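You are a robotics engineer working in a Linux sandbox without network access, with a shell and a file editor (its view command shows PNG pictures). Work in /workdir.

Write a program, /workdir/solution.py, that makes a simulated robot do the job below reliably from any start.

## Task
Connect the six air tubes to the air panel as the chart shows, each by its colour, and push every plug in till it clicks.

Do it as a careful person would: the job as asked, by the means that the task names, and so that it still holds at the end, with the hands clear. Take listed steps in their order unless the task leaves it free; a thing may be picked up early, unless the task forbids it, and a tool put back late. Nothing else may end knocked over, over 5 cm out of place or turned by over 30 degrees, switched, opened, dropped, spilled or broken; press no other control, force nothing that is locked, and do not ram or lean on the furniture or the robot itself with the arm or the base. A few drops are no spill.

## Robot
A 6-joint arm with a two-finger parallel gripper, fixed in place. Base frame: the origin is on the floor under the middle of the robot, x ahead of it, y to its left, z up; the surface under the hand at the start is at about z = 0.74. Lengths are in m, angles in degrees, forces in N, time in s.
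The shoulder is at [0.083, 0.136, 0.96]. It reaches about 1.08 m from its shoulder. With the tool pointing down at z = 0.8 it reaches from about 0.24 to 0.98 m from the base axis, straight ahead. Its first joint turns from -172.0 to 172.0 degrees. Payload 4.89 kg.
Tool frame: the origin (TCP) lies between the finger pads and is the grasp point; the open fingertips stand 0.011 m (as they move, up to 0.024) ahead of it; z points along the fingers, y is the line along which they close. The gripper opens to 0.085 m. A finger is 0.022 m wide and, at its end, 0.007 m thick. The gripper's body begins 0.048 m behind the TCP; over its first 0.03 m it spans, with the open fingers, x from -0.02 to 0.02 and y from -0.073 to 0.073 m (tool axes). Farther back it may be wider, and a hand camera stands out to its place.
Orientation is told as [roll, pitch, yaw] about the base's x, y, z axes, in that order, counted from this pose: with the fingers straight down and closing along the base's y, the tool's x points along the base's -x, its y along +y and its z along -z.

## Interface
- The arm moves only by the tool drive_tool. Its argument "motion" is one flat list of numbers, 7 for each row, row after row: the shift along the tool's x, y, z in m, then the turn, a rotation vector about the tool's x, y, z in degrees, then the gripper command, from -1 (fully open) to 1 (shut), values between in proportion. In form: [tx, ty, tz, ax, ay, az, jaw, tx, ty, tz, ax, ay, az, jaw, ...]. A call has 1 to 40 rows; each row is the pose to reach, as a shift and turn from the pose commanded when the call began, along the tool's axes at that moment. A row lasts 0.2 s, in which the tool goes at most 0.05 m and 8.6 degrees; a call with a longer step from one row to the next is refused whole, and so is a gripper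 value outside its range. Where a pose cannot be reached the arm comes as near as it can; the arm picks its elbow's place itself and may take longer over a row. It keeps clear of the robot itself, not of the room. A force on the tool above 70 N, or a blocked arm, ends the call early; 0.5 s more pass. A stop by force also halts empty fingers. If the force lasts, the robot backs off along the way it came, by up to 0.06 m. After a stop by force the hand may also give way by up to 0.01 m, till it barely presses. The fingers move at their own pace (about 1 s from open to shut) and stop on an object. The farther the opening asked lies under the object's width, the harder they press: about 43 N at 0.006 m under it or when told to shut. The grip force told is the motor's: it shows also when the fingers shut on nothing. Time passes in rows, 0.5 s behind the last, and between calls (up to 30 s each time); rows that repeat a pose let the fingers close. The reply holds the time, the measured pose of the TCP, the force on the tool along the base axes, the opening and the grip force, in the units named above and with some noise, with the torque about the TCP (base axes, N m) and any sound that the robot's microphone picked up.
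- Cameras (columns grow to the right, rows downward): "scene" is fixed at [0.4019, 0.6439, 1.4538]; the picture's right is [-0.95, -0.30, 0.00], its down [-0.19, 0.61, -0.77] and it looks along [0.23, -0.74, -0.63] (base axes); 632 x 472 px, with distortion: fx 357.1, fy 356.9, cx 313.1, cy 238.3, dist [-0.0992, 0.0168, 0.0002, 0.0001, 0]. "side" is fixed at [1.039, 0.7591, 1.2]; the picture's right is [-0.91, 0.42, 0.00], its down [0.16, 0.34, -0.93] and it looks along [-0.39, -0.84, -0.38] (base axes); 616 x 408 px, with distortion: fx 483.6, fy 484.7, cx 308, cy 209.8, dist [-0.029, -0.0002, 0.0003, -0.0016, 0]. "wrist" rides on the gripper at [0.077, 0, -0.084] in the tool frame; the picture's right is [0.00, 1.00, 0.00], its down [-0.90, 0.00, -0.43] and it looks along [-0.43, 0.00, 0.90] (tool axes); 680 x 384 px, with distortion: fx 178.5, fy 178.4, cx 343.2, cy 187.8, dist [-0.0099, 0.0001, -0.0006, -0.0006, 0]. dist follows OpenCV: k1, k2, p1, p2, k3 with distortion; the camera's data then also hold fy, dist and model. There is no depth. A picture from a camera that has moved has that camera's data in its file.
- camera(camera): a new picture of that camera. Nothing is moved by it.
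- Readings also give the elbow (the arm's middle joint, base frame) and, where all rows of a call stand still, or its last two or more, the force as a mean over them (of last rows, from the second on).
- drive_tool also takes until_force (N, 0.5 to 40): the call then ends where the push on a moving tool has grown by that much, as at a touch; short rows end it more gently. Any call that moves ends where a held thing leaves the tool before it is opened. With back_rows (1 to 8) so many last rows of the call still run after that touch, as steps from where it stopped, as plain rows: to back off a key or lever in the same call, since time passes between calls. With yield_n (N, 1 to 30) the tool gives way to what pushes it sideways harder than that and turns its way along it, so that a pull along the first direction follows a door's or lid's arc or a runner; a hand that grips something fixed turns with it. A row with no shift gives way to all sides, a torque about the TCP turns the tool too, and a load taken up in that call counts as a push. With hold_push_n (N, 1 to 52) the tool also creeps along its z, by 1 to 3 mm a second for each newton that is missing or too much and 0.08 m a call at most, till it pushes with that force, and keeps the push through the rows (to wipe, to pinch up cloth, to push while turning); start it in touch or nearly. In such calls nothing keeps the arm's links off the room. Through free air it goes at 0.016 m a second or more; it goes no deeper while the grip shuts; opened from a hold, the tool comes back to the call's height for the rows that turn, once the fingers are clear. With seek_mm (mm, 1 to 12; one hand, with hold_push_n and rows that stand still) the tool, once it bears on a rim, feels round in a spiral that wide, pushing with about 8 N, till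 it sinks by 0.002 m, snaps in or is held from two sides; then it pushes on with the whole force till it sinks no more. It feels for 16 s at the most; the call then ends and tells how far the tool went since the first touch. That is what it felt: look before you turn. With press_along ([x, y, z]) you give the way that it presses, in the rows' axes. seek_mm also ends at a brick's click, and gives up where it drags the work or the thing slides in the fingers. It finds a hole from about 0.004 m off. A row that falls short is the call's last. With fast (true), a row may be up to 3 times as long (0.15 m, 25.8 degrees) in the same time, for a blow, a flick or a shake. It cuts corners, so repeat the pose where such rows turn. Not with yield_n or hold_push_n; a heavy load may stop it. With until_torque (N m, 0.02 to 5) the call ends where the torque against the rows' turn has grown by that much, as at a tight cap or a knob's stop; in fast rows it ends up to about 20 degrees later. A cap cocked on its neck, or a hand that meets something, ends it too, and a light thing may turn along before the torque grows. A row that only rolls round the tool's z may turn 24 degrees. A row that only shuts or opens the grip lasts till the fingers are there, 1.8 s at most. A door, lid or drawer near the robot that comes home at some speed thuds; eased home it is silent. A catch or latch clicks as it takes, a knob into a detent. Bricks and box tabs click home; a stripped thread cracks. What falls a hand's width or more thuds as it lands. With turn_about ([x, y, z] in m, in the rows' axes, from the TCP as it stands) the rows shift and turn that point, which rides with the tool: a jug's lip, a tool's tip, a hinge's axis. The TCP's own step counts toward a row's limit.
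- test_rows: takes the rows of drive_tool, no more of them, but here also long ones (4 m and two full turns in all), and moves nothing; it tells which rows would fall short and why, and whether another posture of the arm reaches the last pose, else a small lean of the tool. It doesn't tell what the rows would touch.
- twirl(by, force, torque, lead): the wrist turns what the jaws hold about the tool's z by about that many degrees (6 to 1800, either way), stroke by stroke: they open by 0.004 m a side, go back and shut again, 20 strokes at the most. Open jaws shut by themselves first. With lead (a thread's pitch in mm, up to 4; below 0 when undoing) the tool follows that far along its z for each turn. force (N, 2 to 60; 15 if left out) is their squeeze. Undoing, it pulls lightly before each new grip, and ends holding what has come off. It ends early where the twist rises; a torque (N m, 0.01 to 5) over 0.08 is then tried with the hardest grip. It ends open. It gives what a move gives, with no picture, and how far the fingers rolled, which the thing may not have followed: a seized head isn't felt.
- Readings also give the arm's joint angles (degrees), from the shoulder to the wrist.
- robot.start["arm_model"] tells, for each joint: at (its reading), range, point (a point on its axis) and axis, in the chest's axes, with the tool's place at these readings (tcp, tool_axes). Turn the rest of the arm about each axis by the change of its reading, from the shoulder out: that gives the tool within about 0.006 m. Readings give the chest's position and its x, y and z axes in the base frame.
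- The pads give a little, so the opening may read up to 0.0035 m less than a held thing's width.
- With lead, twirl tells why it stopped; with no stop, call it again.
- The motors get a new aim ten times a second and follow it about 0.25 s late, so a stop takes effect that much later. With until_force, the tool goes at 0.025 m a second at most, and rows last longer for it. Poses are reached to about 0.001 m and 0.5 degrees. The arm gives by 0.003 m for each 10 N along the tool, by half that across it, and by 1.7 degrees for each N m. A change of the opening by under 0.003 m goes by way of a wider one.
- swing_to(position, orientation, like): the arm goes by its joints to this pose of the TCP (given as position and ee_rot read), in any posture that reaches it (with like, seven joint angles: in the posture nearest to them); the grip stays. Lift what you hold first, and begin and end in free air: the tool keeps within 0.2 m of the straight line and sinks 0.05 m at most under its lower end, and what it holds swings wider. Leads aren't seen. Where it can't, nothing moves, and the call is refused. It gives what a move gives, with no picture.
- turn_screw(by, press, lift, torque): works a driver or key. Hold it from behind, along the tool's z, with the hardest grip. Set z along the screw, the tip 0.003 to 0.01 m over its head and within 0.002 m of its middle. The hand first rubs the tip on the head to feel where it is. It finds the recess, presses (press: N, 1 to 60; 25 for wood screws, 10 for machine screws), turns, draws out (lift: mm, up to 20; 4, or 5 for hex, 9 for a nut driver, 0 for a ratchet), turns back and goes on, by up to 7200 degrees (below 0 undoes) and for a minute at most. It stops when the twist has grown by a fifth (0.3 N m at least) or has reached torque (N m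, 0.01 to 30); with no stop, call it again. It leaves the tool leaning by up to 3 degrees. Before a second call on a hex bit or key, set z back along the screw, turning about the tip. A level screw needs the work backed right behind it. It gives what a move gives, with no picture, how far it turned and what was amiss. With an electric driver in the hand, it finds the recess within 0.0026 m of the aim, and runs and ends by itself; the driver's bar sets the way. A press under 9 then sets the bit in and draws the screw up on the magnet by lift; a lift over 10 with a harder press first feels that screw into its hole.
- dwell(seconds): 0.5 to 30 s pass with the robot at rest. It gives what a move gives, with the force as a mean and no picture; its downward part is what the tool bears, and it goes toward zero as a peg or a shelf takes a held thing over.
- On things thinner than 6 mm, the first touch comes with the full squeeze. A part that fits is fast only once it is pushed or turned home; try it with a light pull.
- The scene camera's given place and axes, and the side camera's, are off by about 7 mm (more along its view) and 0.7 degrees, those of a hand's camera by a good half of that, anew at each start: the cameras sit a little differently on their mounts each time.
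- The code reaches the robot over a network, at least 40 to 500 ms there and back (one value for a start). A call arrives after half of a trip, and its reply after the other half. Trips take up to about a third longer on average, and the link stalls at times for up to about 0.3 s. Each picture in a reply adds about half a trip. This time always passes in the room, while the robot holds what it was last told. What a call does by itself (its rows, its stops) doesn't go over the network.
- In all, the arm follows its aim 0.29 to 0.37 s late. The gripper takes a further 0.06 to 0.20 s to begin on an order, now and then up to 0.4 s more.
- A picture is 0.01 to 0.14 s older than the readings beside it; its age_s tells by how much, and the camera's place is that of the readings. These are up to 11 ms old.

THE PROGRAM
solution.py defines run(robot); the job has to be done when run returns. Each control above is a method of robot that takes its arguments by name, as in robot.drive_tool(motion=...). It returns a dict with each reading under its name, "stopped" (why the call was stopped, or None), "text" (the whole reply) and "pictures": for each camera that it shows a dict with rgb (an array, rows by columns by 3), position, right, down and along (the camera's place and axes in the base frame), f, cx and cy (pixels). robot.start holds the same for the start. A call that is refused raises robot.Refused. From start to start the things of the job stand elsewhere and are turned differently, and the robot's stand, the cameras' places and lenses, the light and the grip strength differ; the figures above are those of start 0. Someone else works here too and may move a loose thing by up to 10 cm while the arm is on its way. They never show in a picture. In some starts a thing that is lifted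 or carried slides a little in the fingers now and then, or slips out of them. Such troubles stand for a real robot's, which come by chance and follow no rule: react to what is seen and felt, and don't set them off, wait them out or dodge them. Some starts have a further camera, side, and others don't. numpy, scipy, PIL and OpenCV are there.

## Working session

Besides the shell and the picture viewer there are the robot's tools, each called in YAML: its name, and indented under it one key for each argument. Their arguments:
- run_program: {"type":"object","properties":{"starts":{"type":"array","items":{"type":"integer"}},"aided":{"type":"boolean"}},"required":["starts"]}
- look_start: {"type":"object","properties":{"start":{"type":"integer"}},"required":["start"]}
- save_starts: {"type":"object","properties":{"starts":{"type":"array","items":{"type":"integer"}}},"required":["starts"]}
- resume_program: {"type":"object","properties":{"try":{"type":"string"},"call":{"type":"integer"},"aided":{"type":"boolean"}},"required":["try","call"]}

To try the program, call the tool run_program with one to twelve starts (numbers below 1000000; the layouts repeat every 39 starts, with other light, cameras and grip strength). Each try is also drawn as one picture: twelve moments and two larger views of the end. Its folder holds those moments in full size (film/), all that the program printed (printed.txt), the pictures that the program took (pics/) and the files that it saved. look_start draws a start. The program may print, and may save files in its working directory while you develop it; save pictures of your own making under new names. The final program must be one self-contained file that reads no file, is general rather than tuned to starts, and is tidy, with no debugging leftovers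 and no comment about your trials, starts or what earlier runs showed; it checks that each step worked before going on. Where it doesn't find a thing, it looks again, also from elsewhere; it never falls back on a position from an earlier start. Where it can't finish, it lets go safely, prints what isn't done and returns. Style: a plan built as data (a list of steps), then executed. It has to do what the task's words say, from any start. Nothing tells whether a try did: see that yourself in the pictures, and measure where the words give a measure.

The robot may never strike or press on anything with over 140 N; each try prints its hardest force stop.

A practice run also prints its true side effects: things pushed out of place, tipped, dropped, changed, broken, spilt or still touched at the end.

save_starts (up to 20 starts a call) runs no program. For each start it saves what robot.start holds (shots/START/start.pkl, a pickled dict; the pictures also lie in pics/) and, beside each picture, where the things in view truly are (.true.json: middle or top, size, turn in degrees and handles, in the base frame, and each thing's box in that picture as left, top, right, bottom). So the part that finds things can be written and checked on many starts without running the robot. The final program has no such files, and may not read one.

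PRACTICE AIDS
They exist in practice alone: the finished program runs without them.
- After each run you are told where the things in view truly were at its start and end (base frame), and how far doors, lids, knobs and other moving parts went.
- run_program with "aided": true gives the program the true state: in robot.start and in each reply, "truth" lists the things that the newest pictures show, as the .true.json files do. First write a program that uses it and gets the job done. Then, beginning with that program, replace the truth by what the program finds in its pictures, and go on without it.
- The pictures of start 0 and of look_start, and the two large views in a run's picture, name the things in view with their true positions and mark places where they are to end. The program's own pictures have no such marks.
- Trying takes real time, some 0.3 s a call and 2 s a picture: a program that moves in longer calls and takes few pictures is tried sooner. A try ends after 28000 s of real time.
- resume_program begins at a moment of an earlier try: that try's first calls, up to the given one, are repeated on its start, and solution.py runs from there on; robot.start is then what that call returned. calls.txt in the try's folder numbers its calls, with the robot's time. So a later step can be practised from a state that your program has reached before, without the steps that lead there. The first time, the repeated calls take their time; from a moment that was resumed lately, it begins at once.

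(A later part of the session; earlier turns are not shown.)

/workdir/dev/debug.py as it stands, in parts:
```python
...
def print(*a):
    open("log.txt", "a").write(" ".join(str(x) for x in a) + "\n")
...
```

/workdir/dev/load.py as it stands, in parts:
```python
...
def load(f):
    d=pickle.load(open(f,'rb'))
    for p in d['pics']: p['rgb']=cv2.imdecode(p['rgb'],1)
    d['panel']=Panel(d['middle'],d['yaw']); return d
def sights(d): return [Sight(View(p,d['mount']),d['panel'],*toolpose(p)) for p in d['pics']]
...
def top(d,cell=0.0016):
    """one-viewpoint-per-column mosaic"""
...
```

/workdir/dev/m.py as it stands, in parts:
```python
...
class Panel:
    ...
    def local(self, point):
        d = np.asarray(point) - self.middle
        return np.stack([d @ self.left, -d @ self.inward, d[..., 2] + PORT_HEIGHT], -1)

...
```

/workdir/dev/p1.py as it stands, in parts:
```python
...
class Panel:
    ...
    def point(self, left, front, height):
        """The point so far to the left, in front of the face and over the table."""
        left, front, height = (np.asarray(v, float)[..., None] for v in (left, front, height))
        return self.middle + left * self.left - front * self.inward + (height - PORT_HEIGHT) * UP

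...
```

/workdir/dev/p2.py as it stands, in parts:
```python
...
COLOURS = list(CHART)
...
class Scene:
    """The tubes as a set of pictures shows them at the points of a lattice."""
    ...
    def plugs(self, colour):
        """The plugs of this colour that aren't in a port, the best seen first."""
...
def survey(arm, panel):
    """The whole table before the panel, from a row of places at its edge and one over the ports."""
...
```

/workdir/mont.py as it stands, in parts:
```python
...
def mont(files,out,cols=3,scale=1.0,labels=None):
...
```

```bash
cd /workdir; cat dev/p3.py; cat dev/debug.py dev/mk.py dev/load.py dev/seq.py
```

```text
# ---------------------------------------------------------------- handling the plugs

FINGER_END = 0.0236
HOLD = np.array([-0.005, 0.0, 0.0175])
SEATED = 0.0135
CARRY_HEIGHT = 0.075
LANE = 0.13

Step = namedtuple("Step", "colour port")
Grasp = namedtuple("Grasp", "cost position angles opening hold lean")


def tube_length(colour):
    left, right = CHART[colour]
    return PORTS[left] - PORTS[right] + 0.24


def relative_yaw(panel, axis):
    return wrap(yaw_of(axis) - panel.yaw, 20)


def hand_points(opening):
    """Points on the outside of the gripper and its camera, in tool axes."""
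    half = opening / 2
    sections = [(0.024, 0.011, half + 0.007), (-0.012, 0.012, half + 0.018), (-0.03, 0.018, half + 0.036),
                (-0.05, 0.02, 0.065), (-0.08, 0.04, 0.068), (-0.14, 0.05, 0.05), (-0.2, 0.06, 0.06)]
    points = [(i * x, j * y, z) for z, x, y in sections for i in (-1, 0, 1) for j in (-1, 0, 1)]
    return np.array(points + [(x, y, z) for x in (0.05, 0.105) for y in (-0.045, 0.045) for z in (-0.06, -0.11)])


def clear_of_panel(panel, position, angles, opening):
    left, front, height = panel.local(position + hand_points(opening) @ tool_axes(angles).T).T
    base = (abs(left) < 0.365) & (front < 0.006) & (height < 0.012)
    blocks = (abs(left) < 0.345) & (front < 0.004) & (height < 0.062)
    knobs = (abs(abs(left) - 0.3) < 0.035) & (front < -0.015) & (height < 0.088)
    chart = (abs(left) < 0.33) & (front < -0.085) & (height < 0.3)
    return not (base | blocks | knobs | chart).any()


def plan_grasp(arm, scene, plug):
    """The best way to take this plug by its sleeve, or None."""
    panel = scene.panel
    pitch, centre = -np.degrees(np.arcsin(plug.axis[2])), plug.centre.copy()
    if centre[2] - panel.table_z < SLEEVE_RADIUS + 0.0015 and abs(pitch) < 8:
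        centre[2], pitch = panel.table_z + SLEEVE_RADIUS, 0.0
    others = scene.others(plug.colour)
    others = others[np.linalg.norm(others - centre, axis=1) < 0.08]
    grasps = []
    for roll, lean in ((0, 0), (10, 0), (-10, 0), (0, -12), (0, 12), (10, -12), (-10, -12), (0, -22), (18, 0), (-18, 0), (12, -22), (-12, -22)):
        angles = np.array([roll, pitch + lean, panel.yaw + relative_yaw(panel, plug.axis)])
        axes = tool_axes(angles)
        for opening, slide in ((0.022, 0), (0.0185, 0), (0.0185, 0.004), (0.0185, -0.004)):
            hold = HOLD + (slide, 0, 0)
            lowest = (centre + (hand_points(opening)[:9] - hold) @ axes.T)[:, 2].min()
            hold[2] += max(0, panel.table_z + 0.0005 - lowest)
            position = centre - axes @ hold
            x, y, z = ((others - position) @ axes).T
            hit = (abs(x) < 0.012) & (abs(y) < opening / 2 + 0.007 + 0.4 * np.maximum(-z, 0)) & (z < FINGER_END - 0.002)
            cost = np.sum(np.minimum(FINGER_END - z[hit], 0.012)) * scene.voxel * 2e9
            cost += 0.04 * (abs(roll) + abs(lean)) + 200 * (hold[2] - HOLD[2]) + 0.15 * (opening < 0.02) + 30 * abs(slide)
            grasps.append(Grasp(cost, position, angles, opening, hold, lean))
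    for grasp in sorted(grasps, key=lambda grasp: grasp.cost):
        if clear_of_panel(panel, grasp.position, grasp.angles, grasp.opening) and arm.reaches(grasp.position, grasp.angles):
            return grasp
    return None


def pick(arm, panel, grasp):
    position, angles, axes = grasp.position, grasp.angles, tool_axes(grasp.angles)
    arm.opening = grasp.opening
    arm.follow([(position + 0.06 * UP, angles), (position - 0.02 * axes[:, 2], angles)], step=0.02, rest=2)
    arm.move(position - 0.017 * axes[:, 2], angles, rest=2)
    width = arm.width
    arm.move(position, angles, step=0.0015, until_force=8, rest=2)
    short = (position - arm.position) @ arm.axes
    print("   down short by", 1000 * short, arm.force, "open", width, bool(arm.reply["stopped"]))
    arm.grip(0.0)
    print("   width", arm.width)
    if not 0.011 < arm.width < 0.0165:
        raise Trouble("no plug between the fingers")
    return grasp._replace(hold=grasp.hold + short * (1, 0, 1))


def held_pose(arm, panel, grasp, place, turn, lowest_roll=0):
    """The tool's pose with the held plug level at this place, rolled as far as the arm needs."""
    for roll in (0, 8, 16, 24, 30, -10, -20):
        angles = np.array([roll, grasp.lean, panel.yaw + turn])
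        position = panel.point(*place) - tool_axes(angles) @ grasp.hold
        if arm.reaches(position, angles):
            return position, angles
    return None


def near_pose(arm, panel, grasp, place, turn):
    point = panel.point(*place)
    for _ in range(20):
        pose = held_pose(arm, panel, grasp, panel.local(point), turn)
        if pose:
            return pose
        point -= 0.015 * heading(yaw_of(point))
    raise Trouble("out of reach")


def lay_in(arm, panel, grasp, step):
    """Lifts the whole tube out from among the others and lays it on top, with its tail beside the other port."""
    length, port = tube_length(step.colour), PORTS[step.port]
    side = 1 if step.port == CHART[step.colour][0] else -1
    tail = port - side * (length - 0.11)
    left, front, height = panel.local(arm.position + arm.axes @ grasp.hold)
    turn = arm.angles[2] - panel.yaw
    top = length + 0.03
    back = 0.1 * heading(turn)
    rise = [near_pose(arm, panel, grasp, (left, front, height + 0.08), turn),
            near_pose(arm, panel, grasp, (left - back[1], 0.5 * (front + LANE), top), turn)]
    ok = arm.follow(rise, step=0.02, until_force=6, rest=2)
    print("   risen", ok, arm.force, arm.width, arm.reply.get("heard"))
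    arm.look("scene"); arm.look()
    ok = arm.follow([near_pose(arm, panel, grasp, (tail + side * 0.11, LANE, top), 90 * side)], step=0.02, turn=5, rest=4)
    arm.look("scene"); arm.look()
    path = [((tail + side * 0.14, LANE, 0.85 * length), 90 * side),
            ((port - side * 0.07, LANE, 0.62 * length), 90 * side),
            ((port, LANE - 0.02, 0.33 * length), 70 * side),
            ((port, 0.055, CARRY_HEIGHT), 0)]
    ok = arm.follow([near_pose(arm, panel, grasp, *point) for point in path], step=0.015, turn=5)
    print("   laid", ok, arm.force, arm.width, arm.reply.get("heard"))


def carry(arm, panel, grasp, step):
    left, front, height = panel.local(arm.position + arm.axes @ grasp.hold)
    path = [((left, front, max(CARRY_HEIGHT, height + 0.02)), arm.angles[2] - panel.yaw), ((PORTS[step.port], 0.055, CARRY_HEIGHT), 0)]
    ok = arm.follow([near_pose(arm, panel, grasp, *point) for point in path], step=0.015, turn=5)
    print("   carried", ok, arm.force, arm.width, arm.reply.get("heard"))


def insert(arm, panel, grasp, step):
    port = PORTS[step.port]
    _, angles = near_pose(arm, panel, grasp, (port, SEATED - 0.004, PORT_HEIGHT), 0)
    for attempt, height in enumerate((0, 0.004, -0.004)):
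        position = panel.point(port, TIP_END + 0.009, PORT_HEIGHT + height) - tool_axes(angles) @ grasp.hold
        arm.move(position, angles, step=0.01, rest=2)
        arm.move(position, angles, rest=2)
        if attempt == 0:
            arm.look()
        if arm.width < 0.011:
            raise Trouble("the plug slipped out")
        t = arm.reply["time"]
        arm.drive([(arm.position, arm.angles)] * 3, hold_push_n=18, seek_mm=6, press_along=[float(v) for v in panel.inward @ arm.axes])
        heard = arm.reply.get("heard") or ""
        print("   seek %.1f s" % (arm.reply["time"] - t), (panel.local(arm.position + arm.axes @ grasp.hold) - (port, 0, PORT_HEIGHT)) * 1000,
              arm.force @ np.array([panel.left, -panel.inward, UP]).T, heard, arm.reply["stopped"], "roll", angles[0])
        if "snap" in heard:
            arm.shift(0.00015 * arm.force, rest=2)
            print("   eased", arm.force @ np.array([panel.left, -panel.inward, UP]).T, arm.reply.get("heard"))
            return True
        arm.shift(-0.02 * panel.inward, step=0.005)
    return False


def let_go(arm, panel):
    arm.grip(LOOK_OPENING)
    arm.move(arm.position - 0.03 * arm.axes[:, 2], step=0.01, rest=0)
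    arm.move(np.r_[arm.position[:2], panel.table_z + 0.17] - 0.05 * heading(yaw_of(arm.position)), rest=0)


def options(arm, scene, plan):
    panel, result = scene.panel, []
    begun = [colour for colour in COLOURS if sum(step.colour == colour for step in plan) == 1]
    for colour in COLOURS:
        steps = [step for step in plan if step.colour == colour]
        for plug in scene.plugs(colour)[:len(steps)] if steps else []:
            grasp = plan_grasp(arm, scene, plug) if plug.fit > 0.55 else None
            if not grasp:
                continue
            leftward = plug.axis @ panel.left > 0
            step = steps[0] if len(steps) == 1 else Step(colour, CHART[colour][0 if leftward or colour == "black" else 1])
            left, front, height = panel.local(plug.centre)
            cost = 10 * len(steps) + min(grasp.cost, 12) + 5 * front + 5 * max(0, 0.75 - plug.fit)
            result.append((cost, step, plug, grasp.cost))
    return sorted(result, key=lambda option: option[0])


def run(robot):
    np.set_printoptions(precision=1, suppress=True)
    arm = Arm(robot)
    panel = locate_panel(arm, [View(picture) for picture in robot.start["pictures"].values()])
    panel = calibrate(arm, panel)
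    arm.grip(LOOK_OPENING)
    plan = [Step(colour, port) for colour, ports in CHART.items() for port in ports]
    failed = []
    for turn in range(14):
        if not plan:
            break
        scene = survey(arm, panel)
        dump("survey", scene, arm)
        choices = [c for c in options(arm, scene, plan) if all(np.linalg.norm(c[2].centre - f) > 0.01 for f in failed)]
        if not choices:
            break
        cost, step, plug, clutter = choices[0]
        print(turn, step, "cost %.1f grasp %.1f fit %.2f" % (cost, clutter, plug.fit), panel.local(plug.centre) * 1000, "call", robot.calls)
        try:
            near = inspect(arm, panel, plug.centre, panel.yaw + relative_yaw(panel, plug.axis))
            dump("near", near, arm)
            plug = refine_plug(near.sights, panel, plug, 0.003, 0.15)
            print("   near fit %.2f" % plug.fit, panel.local(plug.centre) * 1000, "yaw %.0f pitch %.1f" % (relative_yaw(panel, plug.axis), -np.degrees(np.arcsin(plug.axis[2]))))
            grasp = plan_grasp(arm, near, plug)
            if plug.fit < 0.5 or not grasp:
                raise Trouble("not there")
            print("   grasp %.1f" % grasp.cost, grasp.angles[:2], grasp.opening, grasp.hold * 1000)
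            grasp = pick(arm, panel, grasp)
            (lay_in if sum(s.colour == step.colour for s in plan) == 2 else carry)(arm, panel, grasp, step)
            if insert(arm, panel, grasp, step):
                plan.remove(step)
            else:
                arm.shift(-0.08 * panel.inward, step=0.01)
                arm.shift(-0.025 * UP, until_force=4)
        except Trouble as trouble:
            print("   trouble", trouble)
            failed.append(plug.centre)
        let_go(arm, panel)
    dump("survey", survey(arm, panel), arm)
    print("left", [tuple(s) for s in plan])


import pickle, time, builtins
_count = [0]
_lines = []
def print(*a):
    open("log.txt", "a").write(" ".join(str(x) for x in a) + "\n")
def dump(kind, scene, arm):
    _count[0] += 1
    pics = [dict(s.view.picture, rgb=cv2.imencode(".png", s.view.rgb)[1]) for s in scene.sights]
    pickle.dump(dict(kind=kind, pics=pics, middle=scene.panel.middle, yaw=scene.panel.yaw, mount=arm.mount, clouds=scene.clouds),
                open("%02d_%s.pkl" % (_count[0], kind), "wb"))
class _Counted:
    def __init__(self, robot):
        self._robot, self.calls = robot, 0
    def __getattr__(self, name):
        thing = getattr(self._robot, name)
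        if name in ("start", "Refused"):
            return thing
        def call(**k):
            self.calls += 1
            return thing(**k)
        return call
_run = run
def run(robot):
    t = time.time()
    _run(_Counted(robot))
    builtins.print(open("log.txt").read().splitlines()[-1], "%.0f s" % (time.time() - t))
import sys
s=''.join(open('dev/%s.py'%p).read() for p in ('p1','p2','p3'))
open('dev/m.py','w').write(s)
if len(sys.argv)>1: open('solution.py','w').write(s+''.join(open('dev/%s.py'%p).read() for p in sys.argv[1:] if p!='final'))
import sys,glob,pickle; sys.path.insert(0,'/workdir/dev'); sys.path.insert(0,'/workdir')
from m import *; from data import toolpose; from mont import mont
np.set_printoptions(precision=1,suppress=True,linewidth=160)
def load(f):
    d=pickle.load(open(f,'rb'))
    for p in d['pics']: p['rgb']=cv2.imdecode(p['rgb'],1)
    d['panel']=Panel(d['middle'],d['yaw']); return d
def sights(d): return [Sight(View(p,d['mount']),d['panel'],*toolpose(p)) for p in d['pics']]
def gmask(v):
    t,R=toolpose(v.picture); op=np.ones(v.rgb.shape[:2],np.float32)
    for o in GRIPPER_OUTLINES: cv2.fillConvexPoly(op,cv2.convexHull(v.project(np.r_[o,np.multiply(o,(1,-1,1))]@R.T+t).astype(np.int32)),0)
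    return op
def top(d,cell=0.0016):
    """one-viewpoint-per-column mosaic"""
    P=d['panel']; front,left=np.meshgrid(np.arange(-0.03,0.33,cell),np.arange(0.48,-0.52,-cell),indexing='ij')
    pts=P.point(left,front,0.012); acc=np.zeros(pts.shape);W=np.zeros(pts.shape[:2])
    for p in d['pics']:
        v=View(p,d['mount']); im=v.sample(np.dstack([p['rgb'].astype(np.float32),gmask(v)]),pts)
        w=(im[...,3]>0.99)/np.linalg.norm(pts-v.origin,axis=-1)**(60)*(1 if P.local(v.origin)[1]<0.15 else 1e-30)
        acc+=im[...,:3]*w[...,None];W+=w
    return np.uint8(acc/(W[...,None]+1e-30))[...,::-1].copy()
class FakeRobot:
    def __init__(s): s.start=pickle.load(open('/workdir/shots/0/start.pkl','rb'))
def fake_arm(start=0):
    r=FakeRobot(); r.start=pickle.load(open('/workdir/shots/%d/start.pkl'%start,'rb')); return Arm(r)
def scene_of(d):
    sc=Scene.__new__(Scene); sc.sights=sights(d); sc.panel=d['panel']; sc.clouds=d['clouds']; sc.found={}
    sc.voxel=0.0025*0.0025*0.003 if d['kind']=='survey' else 0.0015*0.0015*0.002
    return sc
from load import *
fs=sorted(glob.glob('runs/%s/*_survey.pkl'%sys.argv[1]))
if len(sys.argv)>2: fs=[fs[int(k)] for k in sys.argv[2:]]
mont([top(load(f)) for f in fs],'view/a.png',cols=3,labels=[f.split('/')[-1][:3] for f in fs])
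```

```bash
cd /workdir; ls runs; python3 dev/seq.py 012_start1 0 1 2 3 4 5 6 7 8 9 10 11; cat runs/012_start1/log.txt | head -90
```

```text
003_start0
004_start0
005_start0
006_start0
007_start0
007_start1
007_start10
007_start11
007_start2
007_start3
007_start4
007_start5
007_start6
007_start7
007_start8
007_start9
008_start13
008_start15
008_start24
008_start25
008_start29
008_start38
010_start1
010_start10
010_start3
010_start8
011_start0
011_start17
012_start0
012_start1
012_start10
012_start3
012_start8
0 Step(colour='red', port='VALVE E') cost 20.3 grasp 0.0 fit 0.87 [267.3  68.4   5.9] call 38
   near fit 0.90 [266.2  68.2   6.4] yaw 98 pitch -1.0
   grasp 0.4 [0. 0.] 0.0185 [-1.   0.  17.5]
   down short by [ 0.1 -0.2 -0.5] [-0.   0.2  0.4] open 0.0184 False
   width 0.014
   risen True [-0.1  0.2 -0.5] 0.014 None
   laid True [-0.1 -0.1 -0.1] 0.014 None
   seek 4.9 s [-0.3 12.9  1.4] [-0.3  5.4  1.7] snap stopped in row 3: it sank and bears again, or is held from two sides; the commanded pose is now the measured one roll 0.0
   eased [ 0.4 -0.1 -2.1] None
1 Step(colour='red', port='FLAP FOLD') cost 17.0 grasp 4.6 fit 0.55 [-117.1  283.7   -3.3] call 85
   near fit 0.51 [-115.5  281.1    0.5] yaw -2 pitch -20.9
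   grasp 80.1 [-18.  -20.9] 0.0185 [-9.   0.  35.1]
   down short by [-0.2  1.3 -2. ] [-0.1 -0.1  0.1] open 0.0181 False
   width 0.0
   trouble no plug between the fingers
2 Step(colour='green', port='VALVE C') cost 20.6 grasp 0.0 fit 0.87 [286.8 116.1   6.3] call 120
   near fit 0.90 [286.3 115.6   6.3] yaw 93 pitch -1.0
   grasp 0.4 [0. 0.] 0.0185 [-1.   0.  17.5]
   down short by [0.8 0.5 1. ] [-0.  -0.1 -0.2] open 0.0189 False
   width 0.0141
   risen True [-0.1 -0.  -0.1] 0.0141 None
   laid True [-0.2  0.3 -1. ] 0.0141 None
   seek 4.9 s [-0.3 13.4  1.9] [-0.2  5.2  1.2] snap stopped in row 3: it sank and bears again, or is held from two sides; the commanded pose is now the measured one roll 0.0
   eased [-0.2  0.7 -0.3] None
3 Step(colour='green', port='FLAP BACK') cost 11.5 grasp 0.5 fit 0.90 [-341.5  198.2    6.6] call 168
   near fit 0.90 [-341.6  197.8    6.4] yaw -92 pitch -0.6
   grasp 0.1 [0. 0.] 0.022 [-5.   0.  17.5]
   down short by [-0.4  0.4  0.2] [ 0.1 -0.  -0.1] open 0.0218 False
   width 0.0135
   carried True [-0.1  0.2 -0.4] 0.0139 None
   seek 11.2 s [-0.2 13.5  1.7] [-0.3  6.5  0.9] snap stopped in row 3: it sank and bears again, or is held from two sides; the commanded pose is now the measured one roll 0.0
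   eased [-0.   0.5 -0.3] None
4 Step(colour='black', port='REGULATOR OUT') cost 20.6 grasp 0.0 fit 0.75 [413.2 120.5   4.9] call 209
   near fit 0.75 [413.1 120.    5.4] yaw 78 pitch -1.4
   grasp 0.0 [0. 0.] 0.022 [-5.   0.  17.5]
   down short by [0.9 1.5 1.4] [-0.2 -0.1 -0.1] open 0.0217 False
   width 0.0138
   risen True [-0.2  0.  -0.1] 0.0138 None
   laid True [-0.1 -0.3 -0.7] 0.0138 None
   seek 5.0 s [-0.3 12.3  0.6] [-1.2  5.1  0.5] snap stopped in row 3: it sank and bears again, or is held from two sides; the commanded pose is now the measured one roll 0.0
   eased [-0.1  0.8 -0.2] None
5 Step(colour='black', port='VALVE P') cost 11.9 grasp 1.1 fit 0.73 [-58.9 145.7  21.4] call 257
   near fit 0.70 [-58.5 145.3  20.6] yaw -85 pitch 6.5
   grasp 3.3 [-18.    6.5] 0.0185 [-1.   0.  17.5]
   down short by [-0.5  0.  -0. ] [ 0.3 -0.2  0.3] open 0.0188 False
   width 0.014
   carried True [-0.6 -0.7 -0.2] 0.014 None
   seek 4.8 s [-0.4 13.3  0.1] [-1.   5.3  0.6] snap stopped in row 3: it sank and bears again, or is held from two sides; the commanded pose is now the measured one roll 0.0
   eased [ 1.6 -3.1 -1. ] None
6 Step(colour='blue', port='VALVE B') cost 20.7 grasp 0.0 fit 0.86 [-240.5  144.4    6.2] call 298
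   near fit 0.89 [-239.7  144.2    6.6] yaw -91 pitch -0.4
   grasp 0.0 [0. 0.] 0.022 [-5.   0.  17.5]
   down short by [-0.5  0.7 -0.6] [ 0.1 -0.1 -0. ] open 0.0222 False
   width 0.0142
   risen True [-0.1  0.2  0.3] 0.0142 None
   laid True [ 0.5 -0.1 -0.7] 0.0142 None
   seek 5.1 s [-0.3 13.2  1. ] [-0.3  5.4  1.6] snap stopped in row 3: it sank and bears again, or is held from two sides; the commanded pose is now the measured one roll 0.0
   eased [-0.5  0.7  2.1] None
7 Step(colour='red', port='FLAP FOLD') cost 13.5 grasp 2.0 fit 0.77 [ 11.  295.   -1.6] call 346
   near fit 0.84 [  8.5 294.3  -2.1] yaw 152 pitch 14.4
   grasp 2.1 [ 0.  14.4] 0.022 [-5.   0.  27.9]
   down short by [-0.   0.4  0.2] [ 0.2 -0.2  0. ] open 0.0215 False
   width 0.0001
   trouble no plug between the fingers
8 Step(colour='yellow', port='EJECTOR AIR') cost 21.0 grasp 0.0 fit 0.87 [-263.2  198.3    6.2] call 381
   near fit 0.88 [-264.2  197.8    6.5] yaw -91 pitch -1.7
   grasp 0.0 [0. 0.] 0.022 [-5.   0.  17.5]
   down short by [ 0.8 -1.1  1.9] [-0.1 -0.2  0.3] open 0.0221 False
   width 0.0142
   risen True [ 0.   0.2 -0.2] 0.0142 None
   laid True [ 0.  -0.1  1.1] 0.0142 None
   seek 6.4 s [-0.2 11.8  1.3] [0.2 5.3 1.7] snap stopped in row 3: it sank and bears again, or is held from two sides; the commanded pose is now the measured one roll 0.0
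   eased [ 1.3 -3.1 -2.3] None
9 Step(colour='yellow', port='VALVE D') cost 11.0 grasp 0.0 fit 0.83 [ 79.1 193.3   9.4] call 429
   near fit 0.86 [ 80.1 193.1   9. ] yaw 94 pitch 18.6
   grasp 0.1 [ 0.  18.6] 0.022 [-5.   0.  17.5]
   down short by [-0.2  0.3  0.4] [-0.1  0.  -0. ] open 0.0224 False
   width 0.0143
   carried True [ 1.3 -0.2 -1.1] 0.0143 None
   seek 5.1 s [-0.3 11.8  0.4] [0.1 4.9 1. ] snap stopped in row 3: it sank and bears again, or is held from two sides; the commanded pose is now the measured one roll 0.0
   eased [ 1.3 -2.2 -0.9] None
10 Step(colour='white', port='PRESS UP') cost 21.8 grasp 1.1 fit 0.67 [134.2  60.4   8.7] call 470
   near fit 0.69 [133.9  58.5   6.6] yaw 86 pitch -1.0
   grasp 0.3 [0. 0.] 0.022 [-5.   0.  17.5]
   down short by [ 0.8 -1.1  1.3] [ 0.  -0.1 -0.2] open 0.0222 False
   width 0.0141
   risen True [-0.1 -0.3 -0.4] 0.0141 None
   laid True [ 0.3 -0.2  0.5] 0.0141 None
   seek 4.7 s [-0.5 12.1  1.4] [-0.8  5.1  1.3] snap stopped in row 3: it sank and bears again, or is held from two sides; the commanded pose is now the measured one roll 0.0
   eased [ 3.4 -0.9 -0.9] None
```

View /workdir/view/a.png

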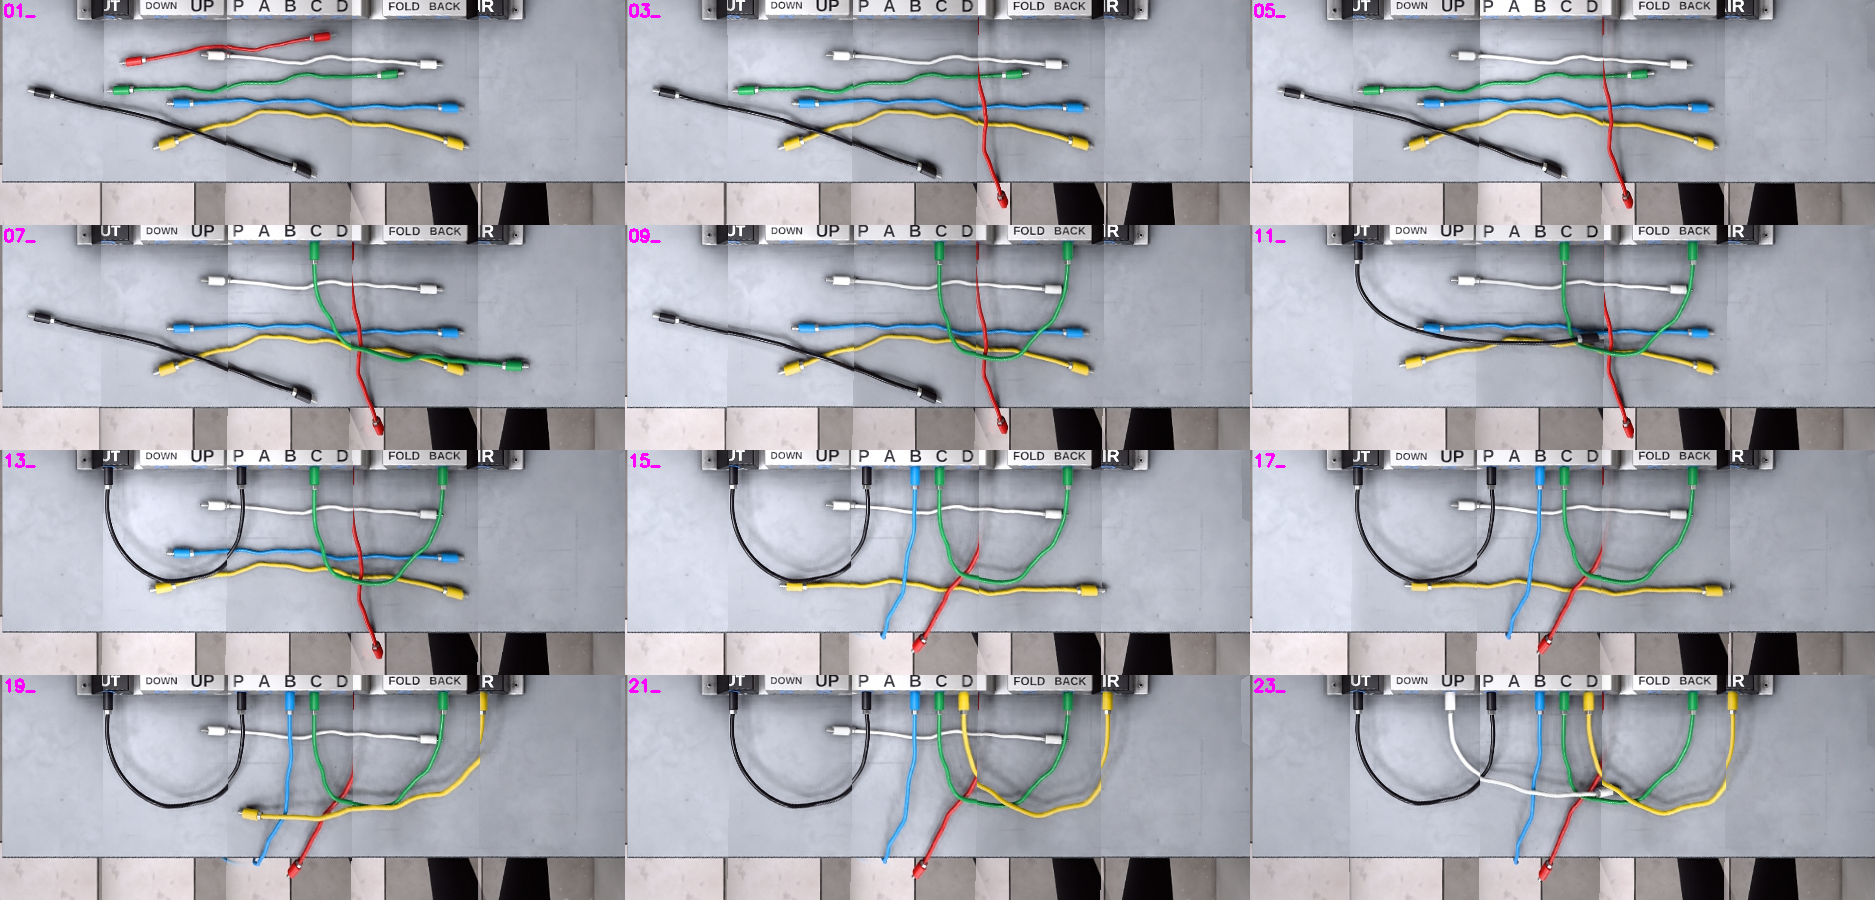

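```bash
cd /workdir; grep -h "white" -A3 runs/012_start{0,3,10}/log.txt | cut -c1-150 | head -40; cat > dev/t20.py <<'E'
from load import *
ims=[]
for r in ('012_start0','012_start3','012_start10'):
    f=sorted(glob.glob('runs/%s/*_survey.pkl'%r))[-1]; d=load(f); P=d['panel']
    ps=[p for p in d['pics'] if P.local(p['position'])[1]>0.15]
    ps=sorted(ps,key=lambda p:abs(P.local(p['position'])[0]-0.1))[:2]
    ims+=[p['rgb'][...,::-1] for p in ps]
    ps=[p for p in d['pics'] if P.local(p['position'])[1]<0.15]
    ps=sorted(ps,key=lambda p:abs(P.local(p['position'])[0]-0.1))[:1]
    ims+=[p['rgb'][...,::-1] for p in ps]
mont(ims,'view/a.png',cols=3)
E
python3 dev/t20.py
```

```text
3 Step(colour='white', port='VALVE A') cost 20.8 grasp 0.0 fit 0.69 [-289.1   96.1    9. ] call 174
   near fit 0.72 [-288.7   95.7    7.7] yaw -116 pitch 7.0
   grasp 1.2 [10.  0.] 0.022 [-5.   0.  20.5]
   down short by [ 0.5  0.9 -0.1] [-0.2 -0.  -0.1] open 0.022 False
--
6 Step(colour='white', port='VALVE A') cost 21.3 grasp 0.3 fit 0.68 [-497.2  116.1    7. ] call 320
   near fit 0.79 [-494.9  117.6    6.6] yaw -62 pitch 1.1
   grasp 0.1 [0. 0.] 0.022 [-5.   0.  17.5]
   down short by [-0.2  0.9 -0.1] [0.1 0.2 0.1] open 0.0225 False
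--
7 Step(colour='white', port='PRESS UP') cost 11.8 grasp 0.1 fit 0.66 [276.2 250.3   6.7] call 367
   near fit 0.64 [275.8 252.5   7.7] yaw 136 pitch -1.4
   grasp 0.7 [0. 0.] 0.0185 [-9.   0.  17.5]
   down short by [-0.2 -1.7  0.5] [-0.1  0.2  0.3] open 0.0187 False
--
6 Step(colour='white', port='VALVE A') cost 20.8 grasp 0.0 fit 0.68 [-291.9   77.4    7.7] call 304
   near fit 0.74 [-291.6   77.     6.5] yaw -97 pitch -0.4
   grasp 0.4 [0. 0.] 0.022 [-5.   0.  17.5]
   down short by [-0.7 -1.2 -0.1] [0.1 0.6 0.9] open 0.0218 False
--
7 Step(colour='white', port='PRESS UP') cost 14.1 grasp 2.1 fit 0.64 [219.3 294.3  -2.1] call 351
   near fit 0.72 [219.3 294.9  -2.9] yaw 135 pitch 13.3
   grasp 2.2 [ 0.  13.3] 0.022 [-5.   0.  28.6]
   down short by [0.2 1.4 0.6] [ 0.   0.4 -0.1] open 0.0221 False
--
left [('blue', 'PRESS DOWN'), ('blue', 'VALVE B'), ('white', 'PRESS UP'), ('yellow', 'VALVE D')]
--
4 Step(colour='white', port='VALVE A') cost 21.0 grasp 0.3 fit 0.71 [-199.5   86.8    9. ] call 216
   near fit 0.73 [-199.5   85.6    6.5] yaw -92 pitch -1.7
   grasp 0.0 [0. 0.] 0.022 [-5.   0.  17.5]
   down short by [-0.6  0.6 -0.6] [-0.2 -0.2 -0.1] open 0.0228 False
--
5 Step(colour='white', port='PRESS UP') cost 13.9 grasp 2.3 fit 0.64 [288.6 217.7   5.6] call 263
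   near fit 0.60 [288.9 218.7   6.5] yaw 102 pitch 0.4
   grasp 6.4 [18.  0.] 0.0185 [-9.   0.  22.2]
   down short by [-0.9 -1.6  0.3] [-0.1 -0.3 -0.3] open 0.018 False
```

View /workdir/view/a.png

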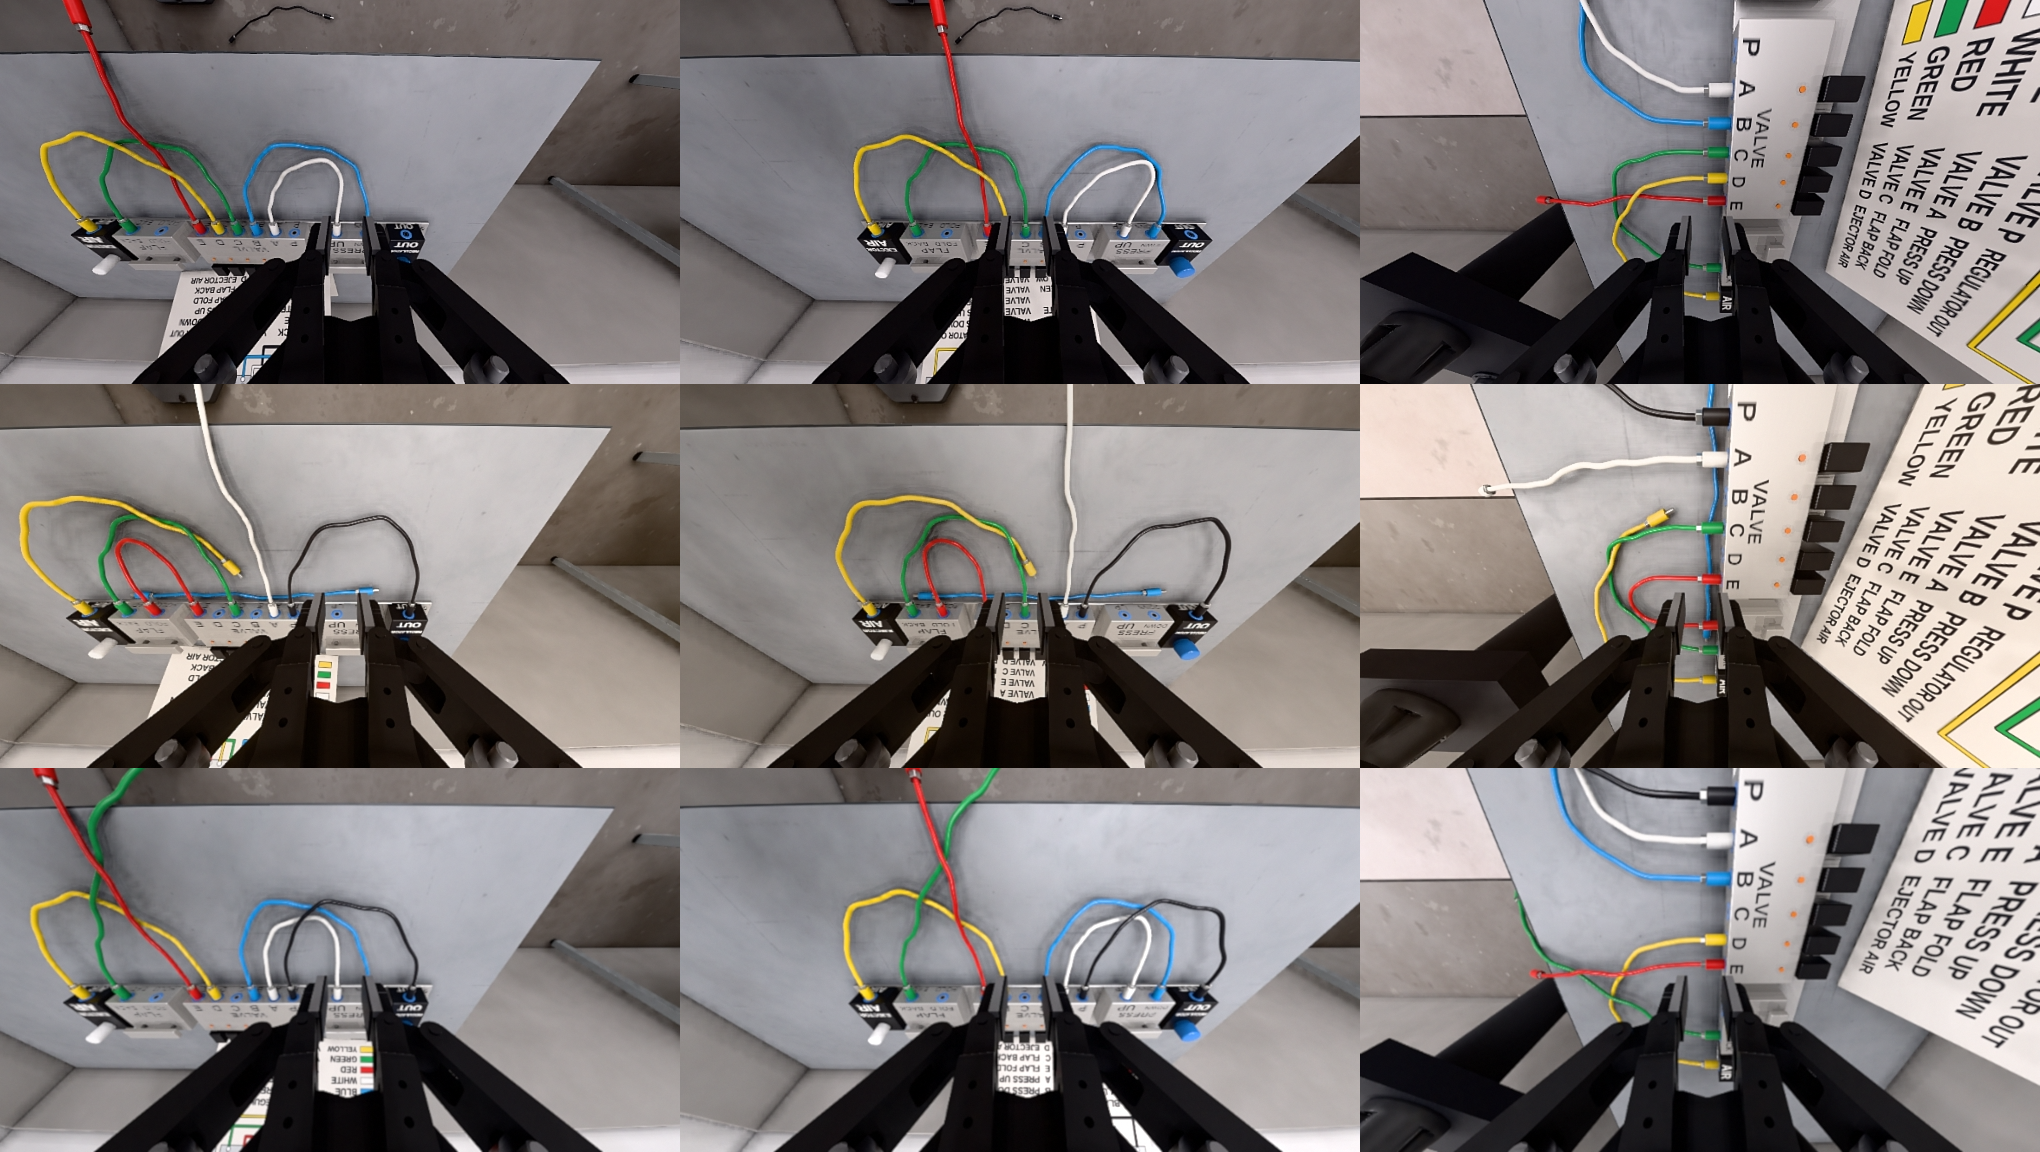

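```bash
cd /workdir; cp dev/p2.py dev/p2_old.py; cp dev/p3.py dev/p3_old.py; cp dev/p1.py dev/p1_old.py; cat > dev/t21.py <<'E'
from load import *
import time,resource
d=load('runs/012_start0/01_survey.pkl'); P=d['panel']
t=time.time(); S=sights(d); print('sights',time.time()-t); t=time.time()
lattice = P.point(*np.mgrid[-0.56:0.5:0.0025, 0.005:0.34:0.0025, 0.001:0.09:0.003].reshape(3, -1))
sc=Scene(S,P,lattice,1e-8); print('carve',time.time()-t); t=time.time()
for c in COLOURS: sc.plugs(c)
print('plugs',time.time()-t, resource.getrusage(0).ru_maxrss/1e3)
col=dict(black=(0,0,0),blue=(255,100,0),white=(255,255,255),red=(0,0,255),green=(0,160,0),yellow=(0,220,220))
ims=[]
for f in ['runs/012_start0/01_survey.pkl','runs/012_start3/01_survey.pkl',sorted(glob.glob('runs/012_start3/*survey.pkl'))[-1]]:
    d=load(f); P=d['panel']; ims.append(top(d)); im=np.full_like(ims[-1],150); im2=im.copy()
    for c,cl in d['clouds'].items():
        l=P.local(cl)
        for u,fr,h in l: cv2.circle(im,(int((0.48-u)/0.0016),int((fr+0.03)/0.0016)),1,col[c],-1); cv2.circle(im2,(int((0.48-u)/0.0016),int(200-h/0.0016)),1,col[c],-1)
    ims+=[im,im2]
mont(ims,'view/a.png',cols=3)
E
python3 dev/t21.py; cat dev/data.py; ls shots/3 shots/3/pics; python3 -c "
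import json;d=json.load(open('/workdir/shots/3/pics/'+[f for f in __import__('os').listdir('/workdir/shots/3/pics') if 'scene' in f and 'true' in f][0]));print(str(d)[:1500])"
```

```text
sights 1.8105299472808838
carve 0.5702273845672607
plugs 5.116435766220093 654.968
import glob,pickle,json,re,numpy as np
def surveys():
    for f in sorted(glob.glob('runs/00[78]*/survey.pkl')):
        s=int(re.search(r'start(\d+)',f).group(1)); d=pickle.load(open(f,'rb'))
        T={}
        for g in glob.glob(f'shots/{s%39}/pics/*.true.json'):
            for t in json.load(open(g))['things']:
                if 'plug' in t['name']: T[(t['name'],tuple(t['centre']))]=t
        yield s,d,list(T.values())
def toolpose(pic):
    A=np.array([pic[k] for k in ('right','down','along')],float).T
    At=np.array([[0,1,0],[-0.903,0,-0.4296],[-0.4296,0,0.903]]).T
    R=A@At.T
    return np.array(pic['position'])-R@np.array([0.0772,0,-0.0838]),R
shots/3:
pics
start.pkl

shots/3/pics:
000_scene.json
000_scene.png
000_scene.true.json
000_side.json
000_side.png
000_side.true.json
000_wrist.json
000_wrist.png
000_wrist.true.json
{'time_s': 0.0, 'things': [{'name': 'black air tube', 'centre': [0.565, -0.438, 0.746], 'corners': [[0.374, -0.375, 0.747], [0.374, -0.375, 0.747], [0.752, -0.513, 0.747], [0.752, -0.513, 0.747]], 'top_z': 0.749, 'box': [211, 231, 285, 322]}, {'name': 'black plug', 'centre': [0.77, -0.521, 0.747], 'size': [0.014, 0.014, 0.044], 'yaw': 71.0, 'tilt': 89, 'foot_top_z': [0.738, 0.756], 'box': [283, 224, 291, 232]}, {'name': 'black plug', 'centre': [0.355, -0.369, 0.747], 'size': [0.014, 0.014, 0.044], 'yaw': -107.0, 'tilt': 90, 'foot_top_z': [0.739, 0.755], 'box': [200, 320, 214, 336]}, {'name': 'blue air tube', 'centre': [0.47, -0.571, 0.743], 'corners': [[0.667, -0.564, 0.747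], [0.272, -0.575, 0.747], [0.272, -0.575, 0.747], [0.667, -0.564, 0.747]], 'top_z': 0.747, 'box': [283, 247, 298, 366]}, {'name': 'blue plug', 'centre': [0.687, -0.563, 0.747], 'size': [0.014, 0.014, 0.044], 'yaw': -89.0, 'tilt': 90, 'foot_top_z': [0.74, 0.754], 'box': [294, 238, 299, 249]}, {'name': 'blue plug', 'centre': [0.252, -0.576, 0.747], 'size': [0.014, 0.014, 0.044], 'yaw': -93.0, 'tilt': 90, 'foot_top_z': [0.74, 0.754], 'box': [280, 365, 288, 388]}, {'name': 'white air tube', 'centre': [0.317, -0.54, 0.744], 'corners': [[0.166, -0.525, 0.747], [0.166, -0.525, 0.747], [0.47, -0.547, 0.747], [0.47, -0.547, 0.747]], 'top_z': 0.747, 'box': [249, 294, 285, 420]}, {'name': 'white plug', 'centre': [0.49, -0.546, 0.747], 'size': [0.014, 0.014, 0.044], 'yaw': 91.0, 'tilt': 90, 'foot_top_z': [0.74, 0.754]
```

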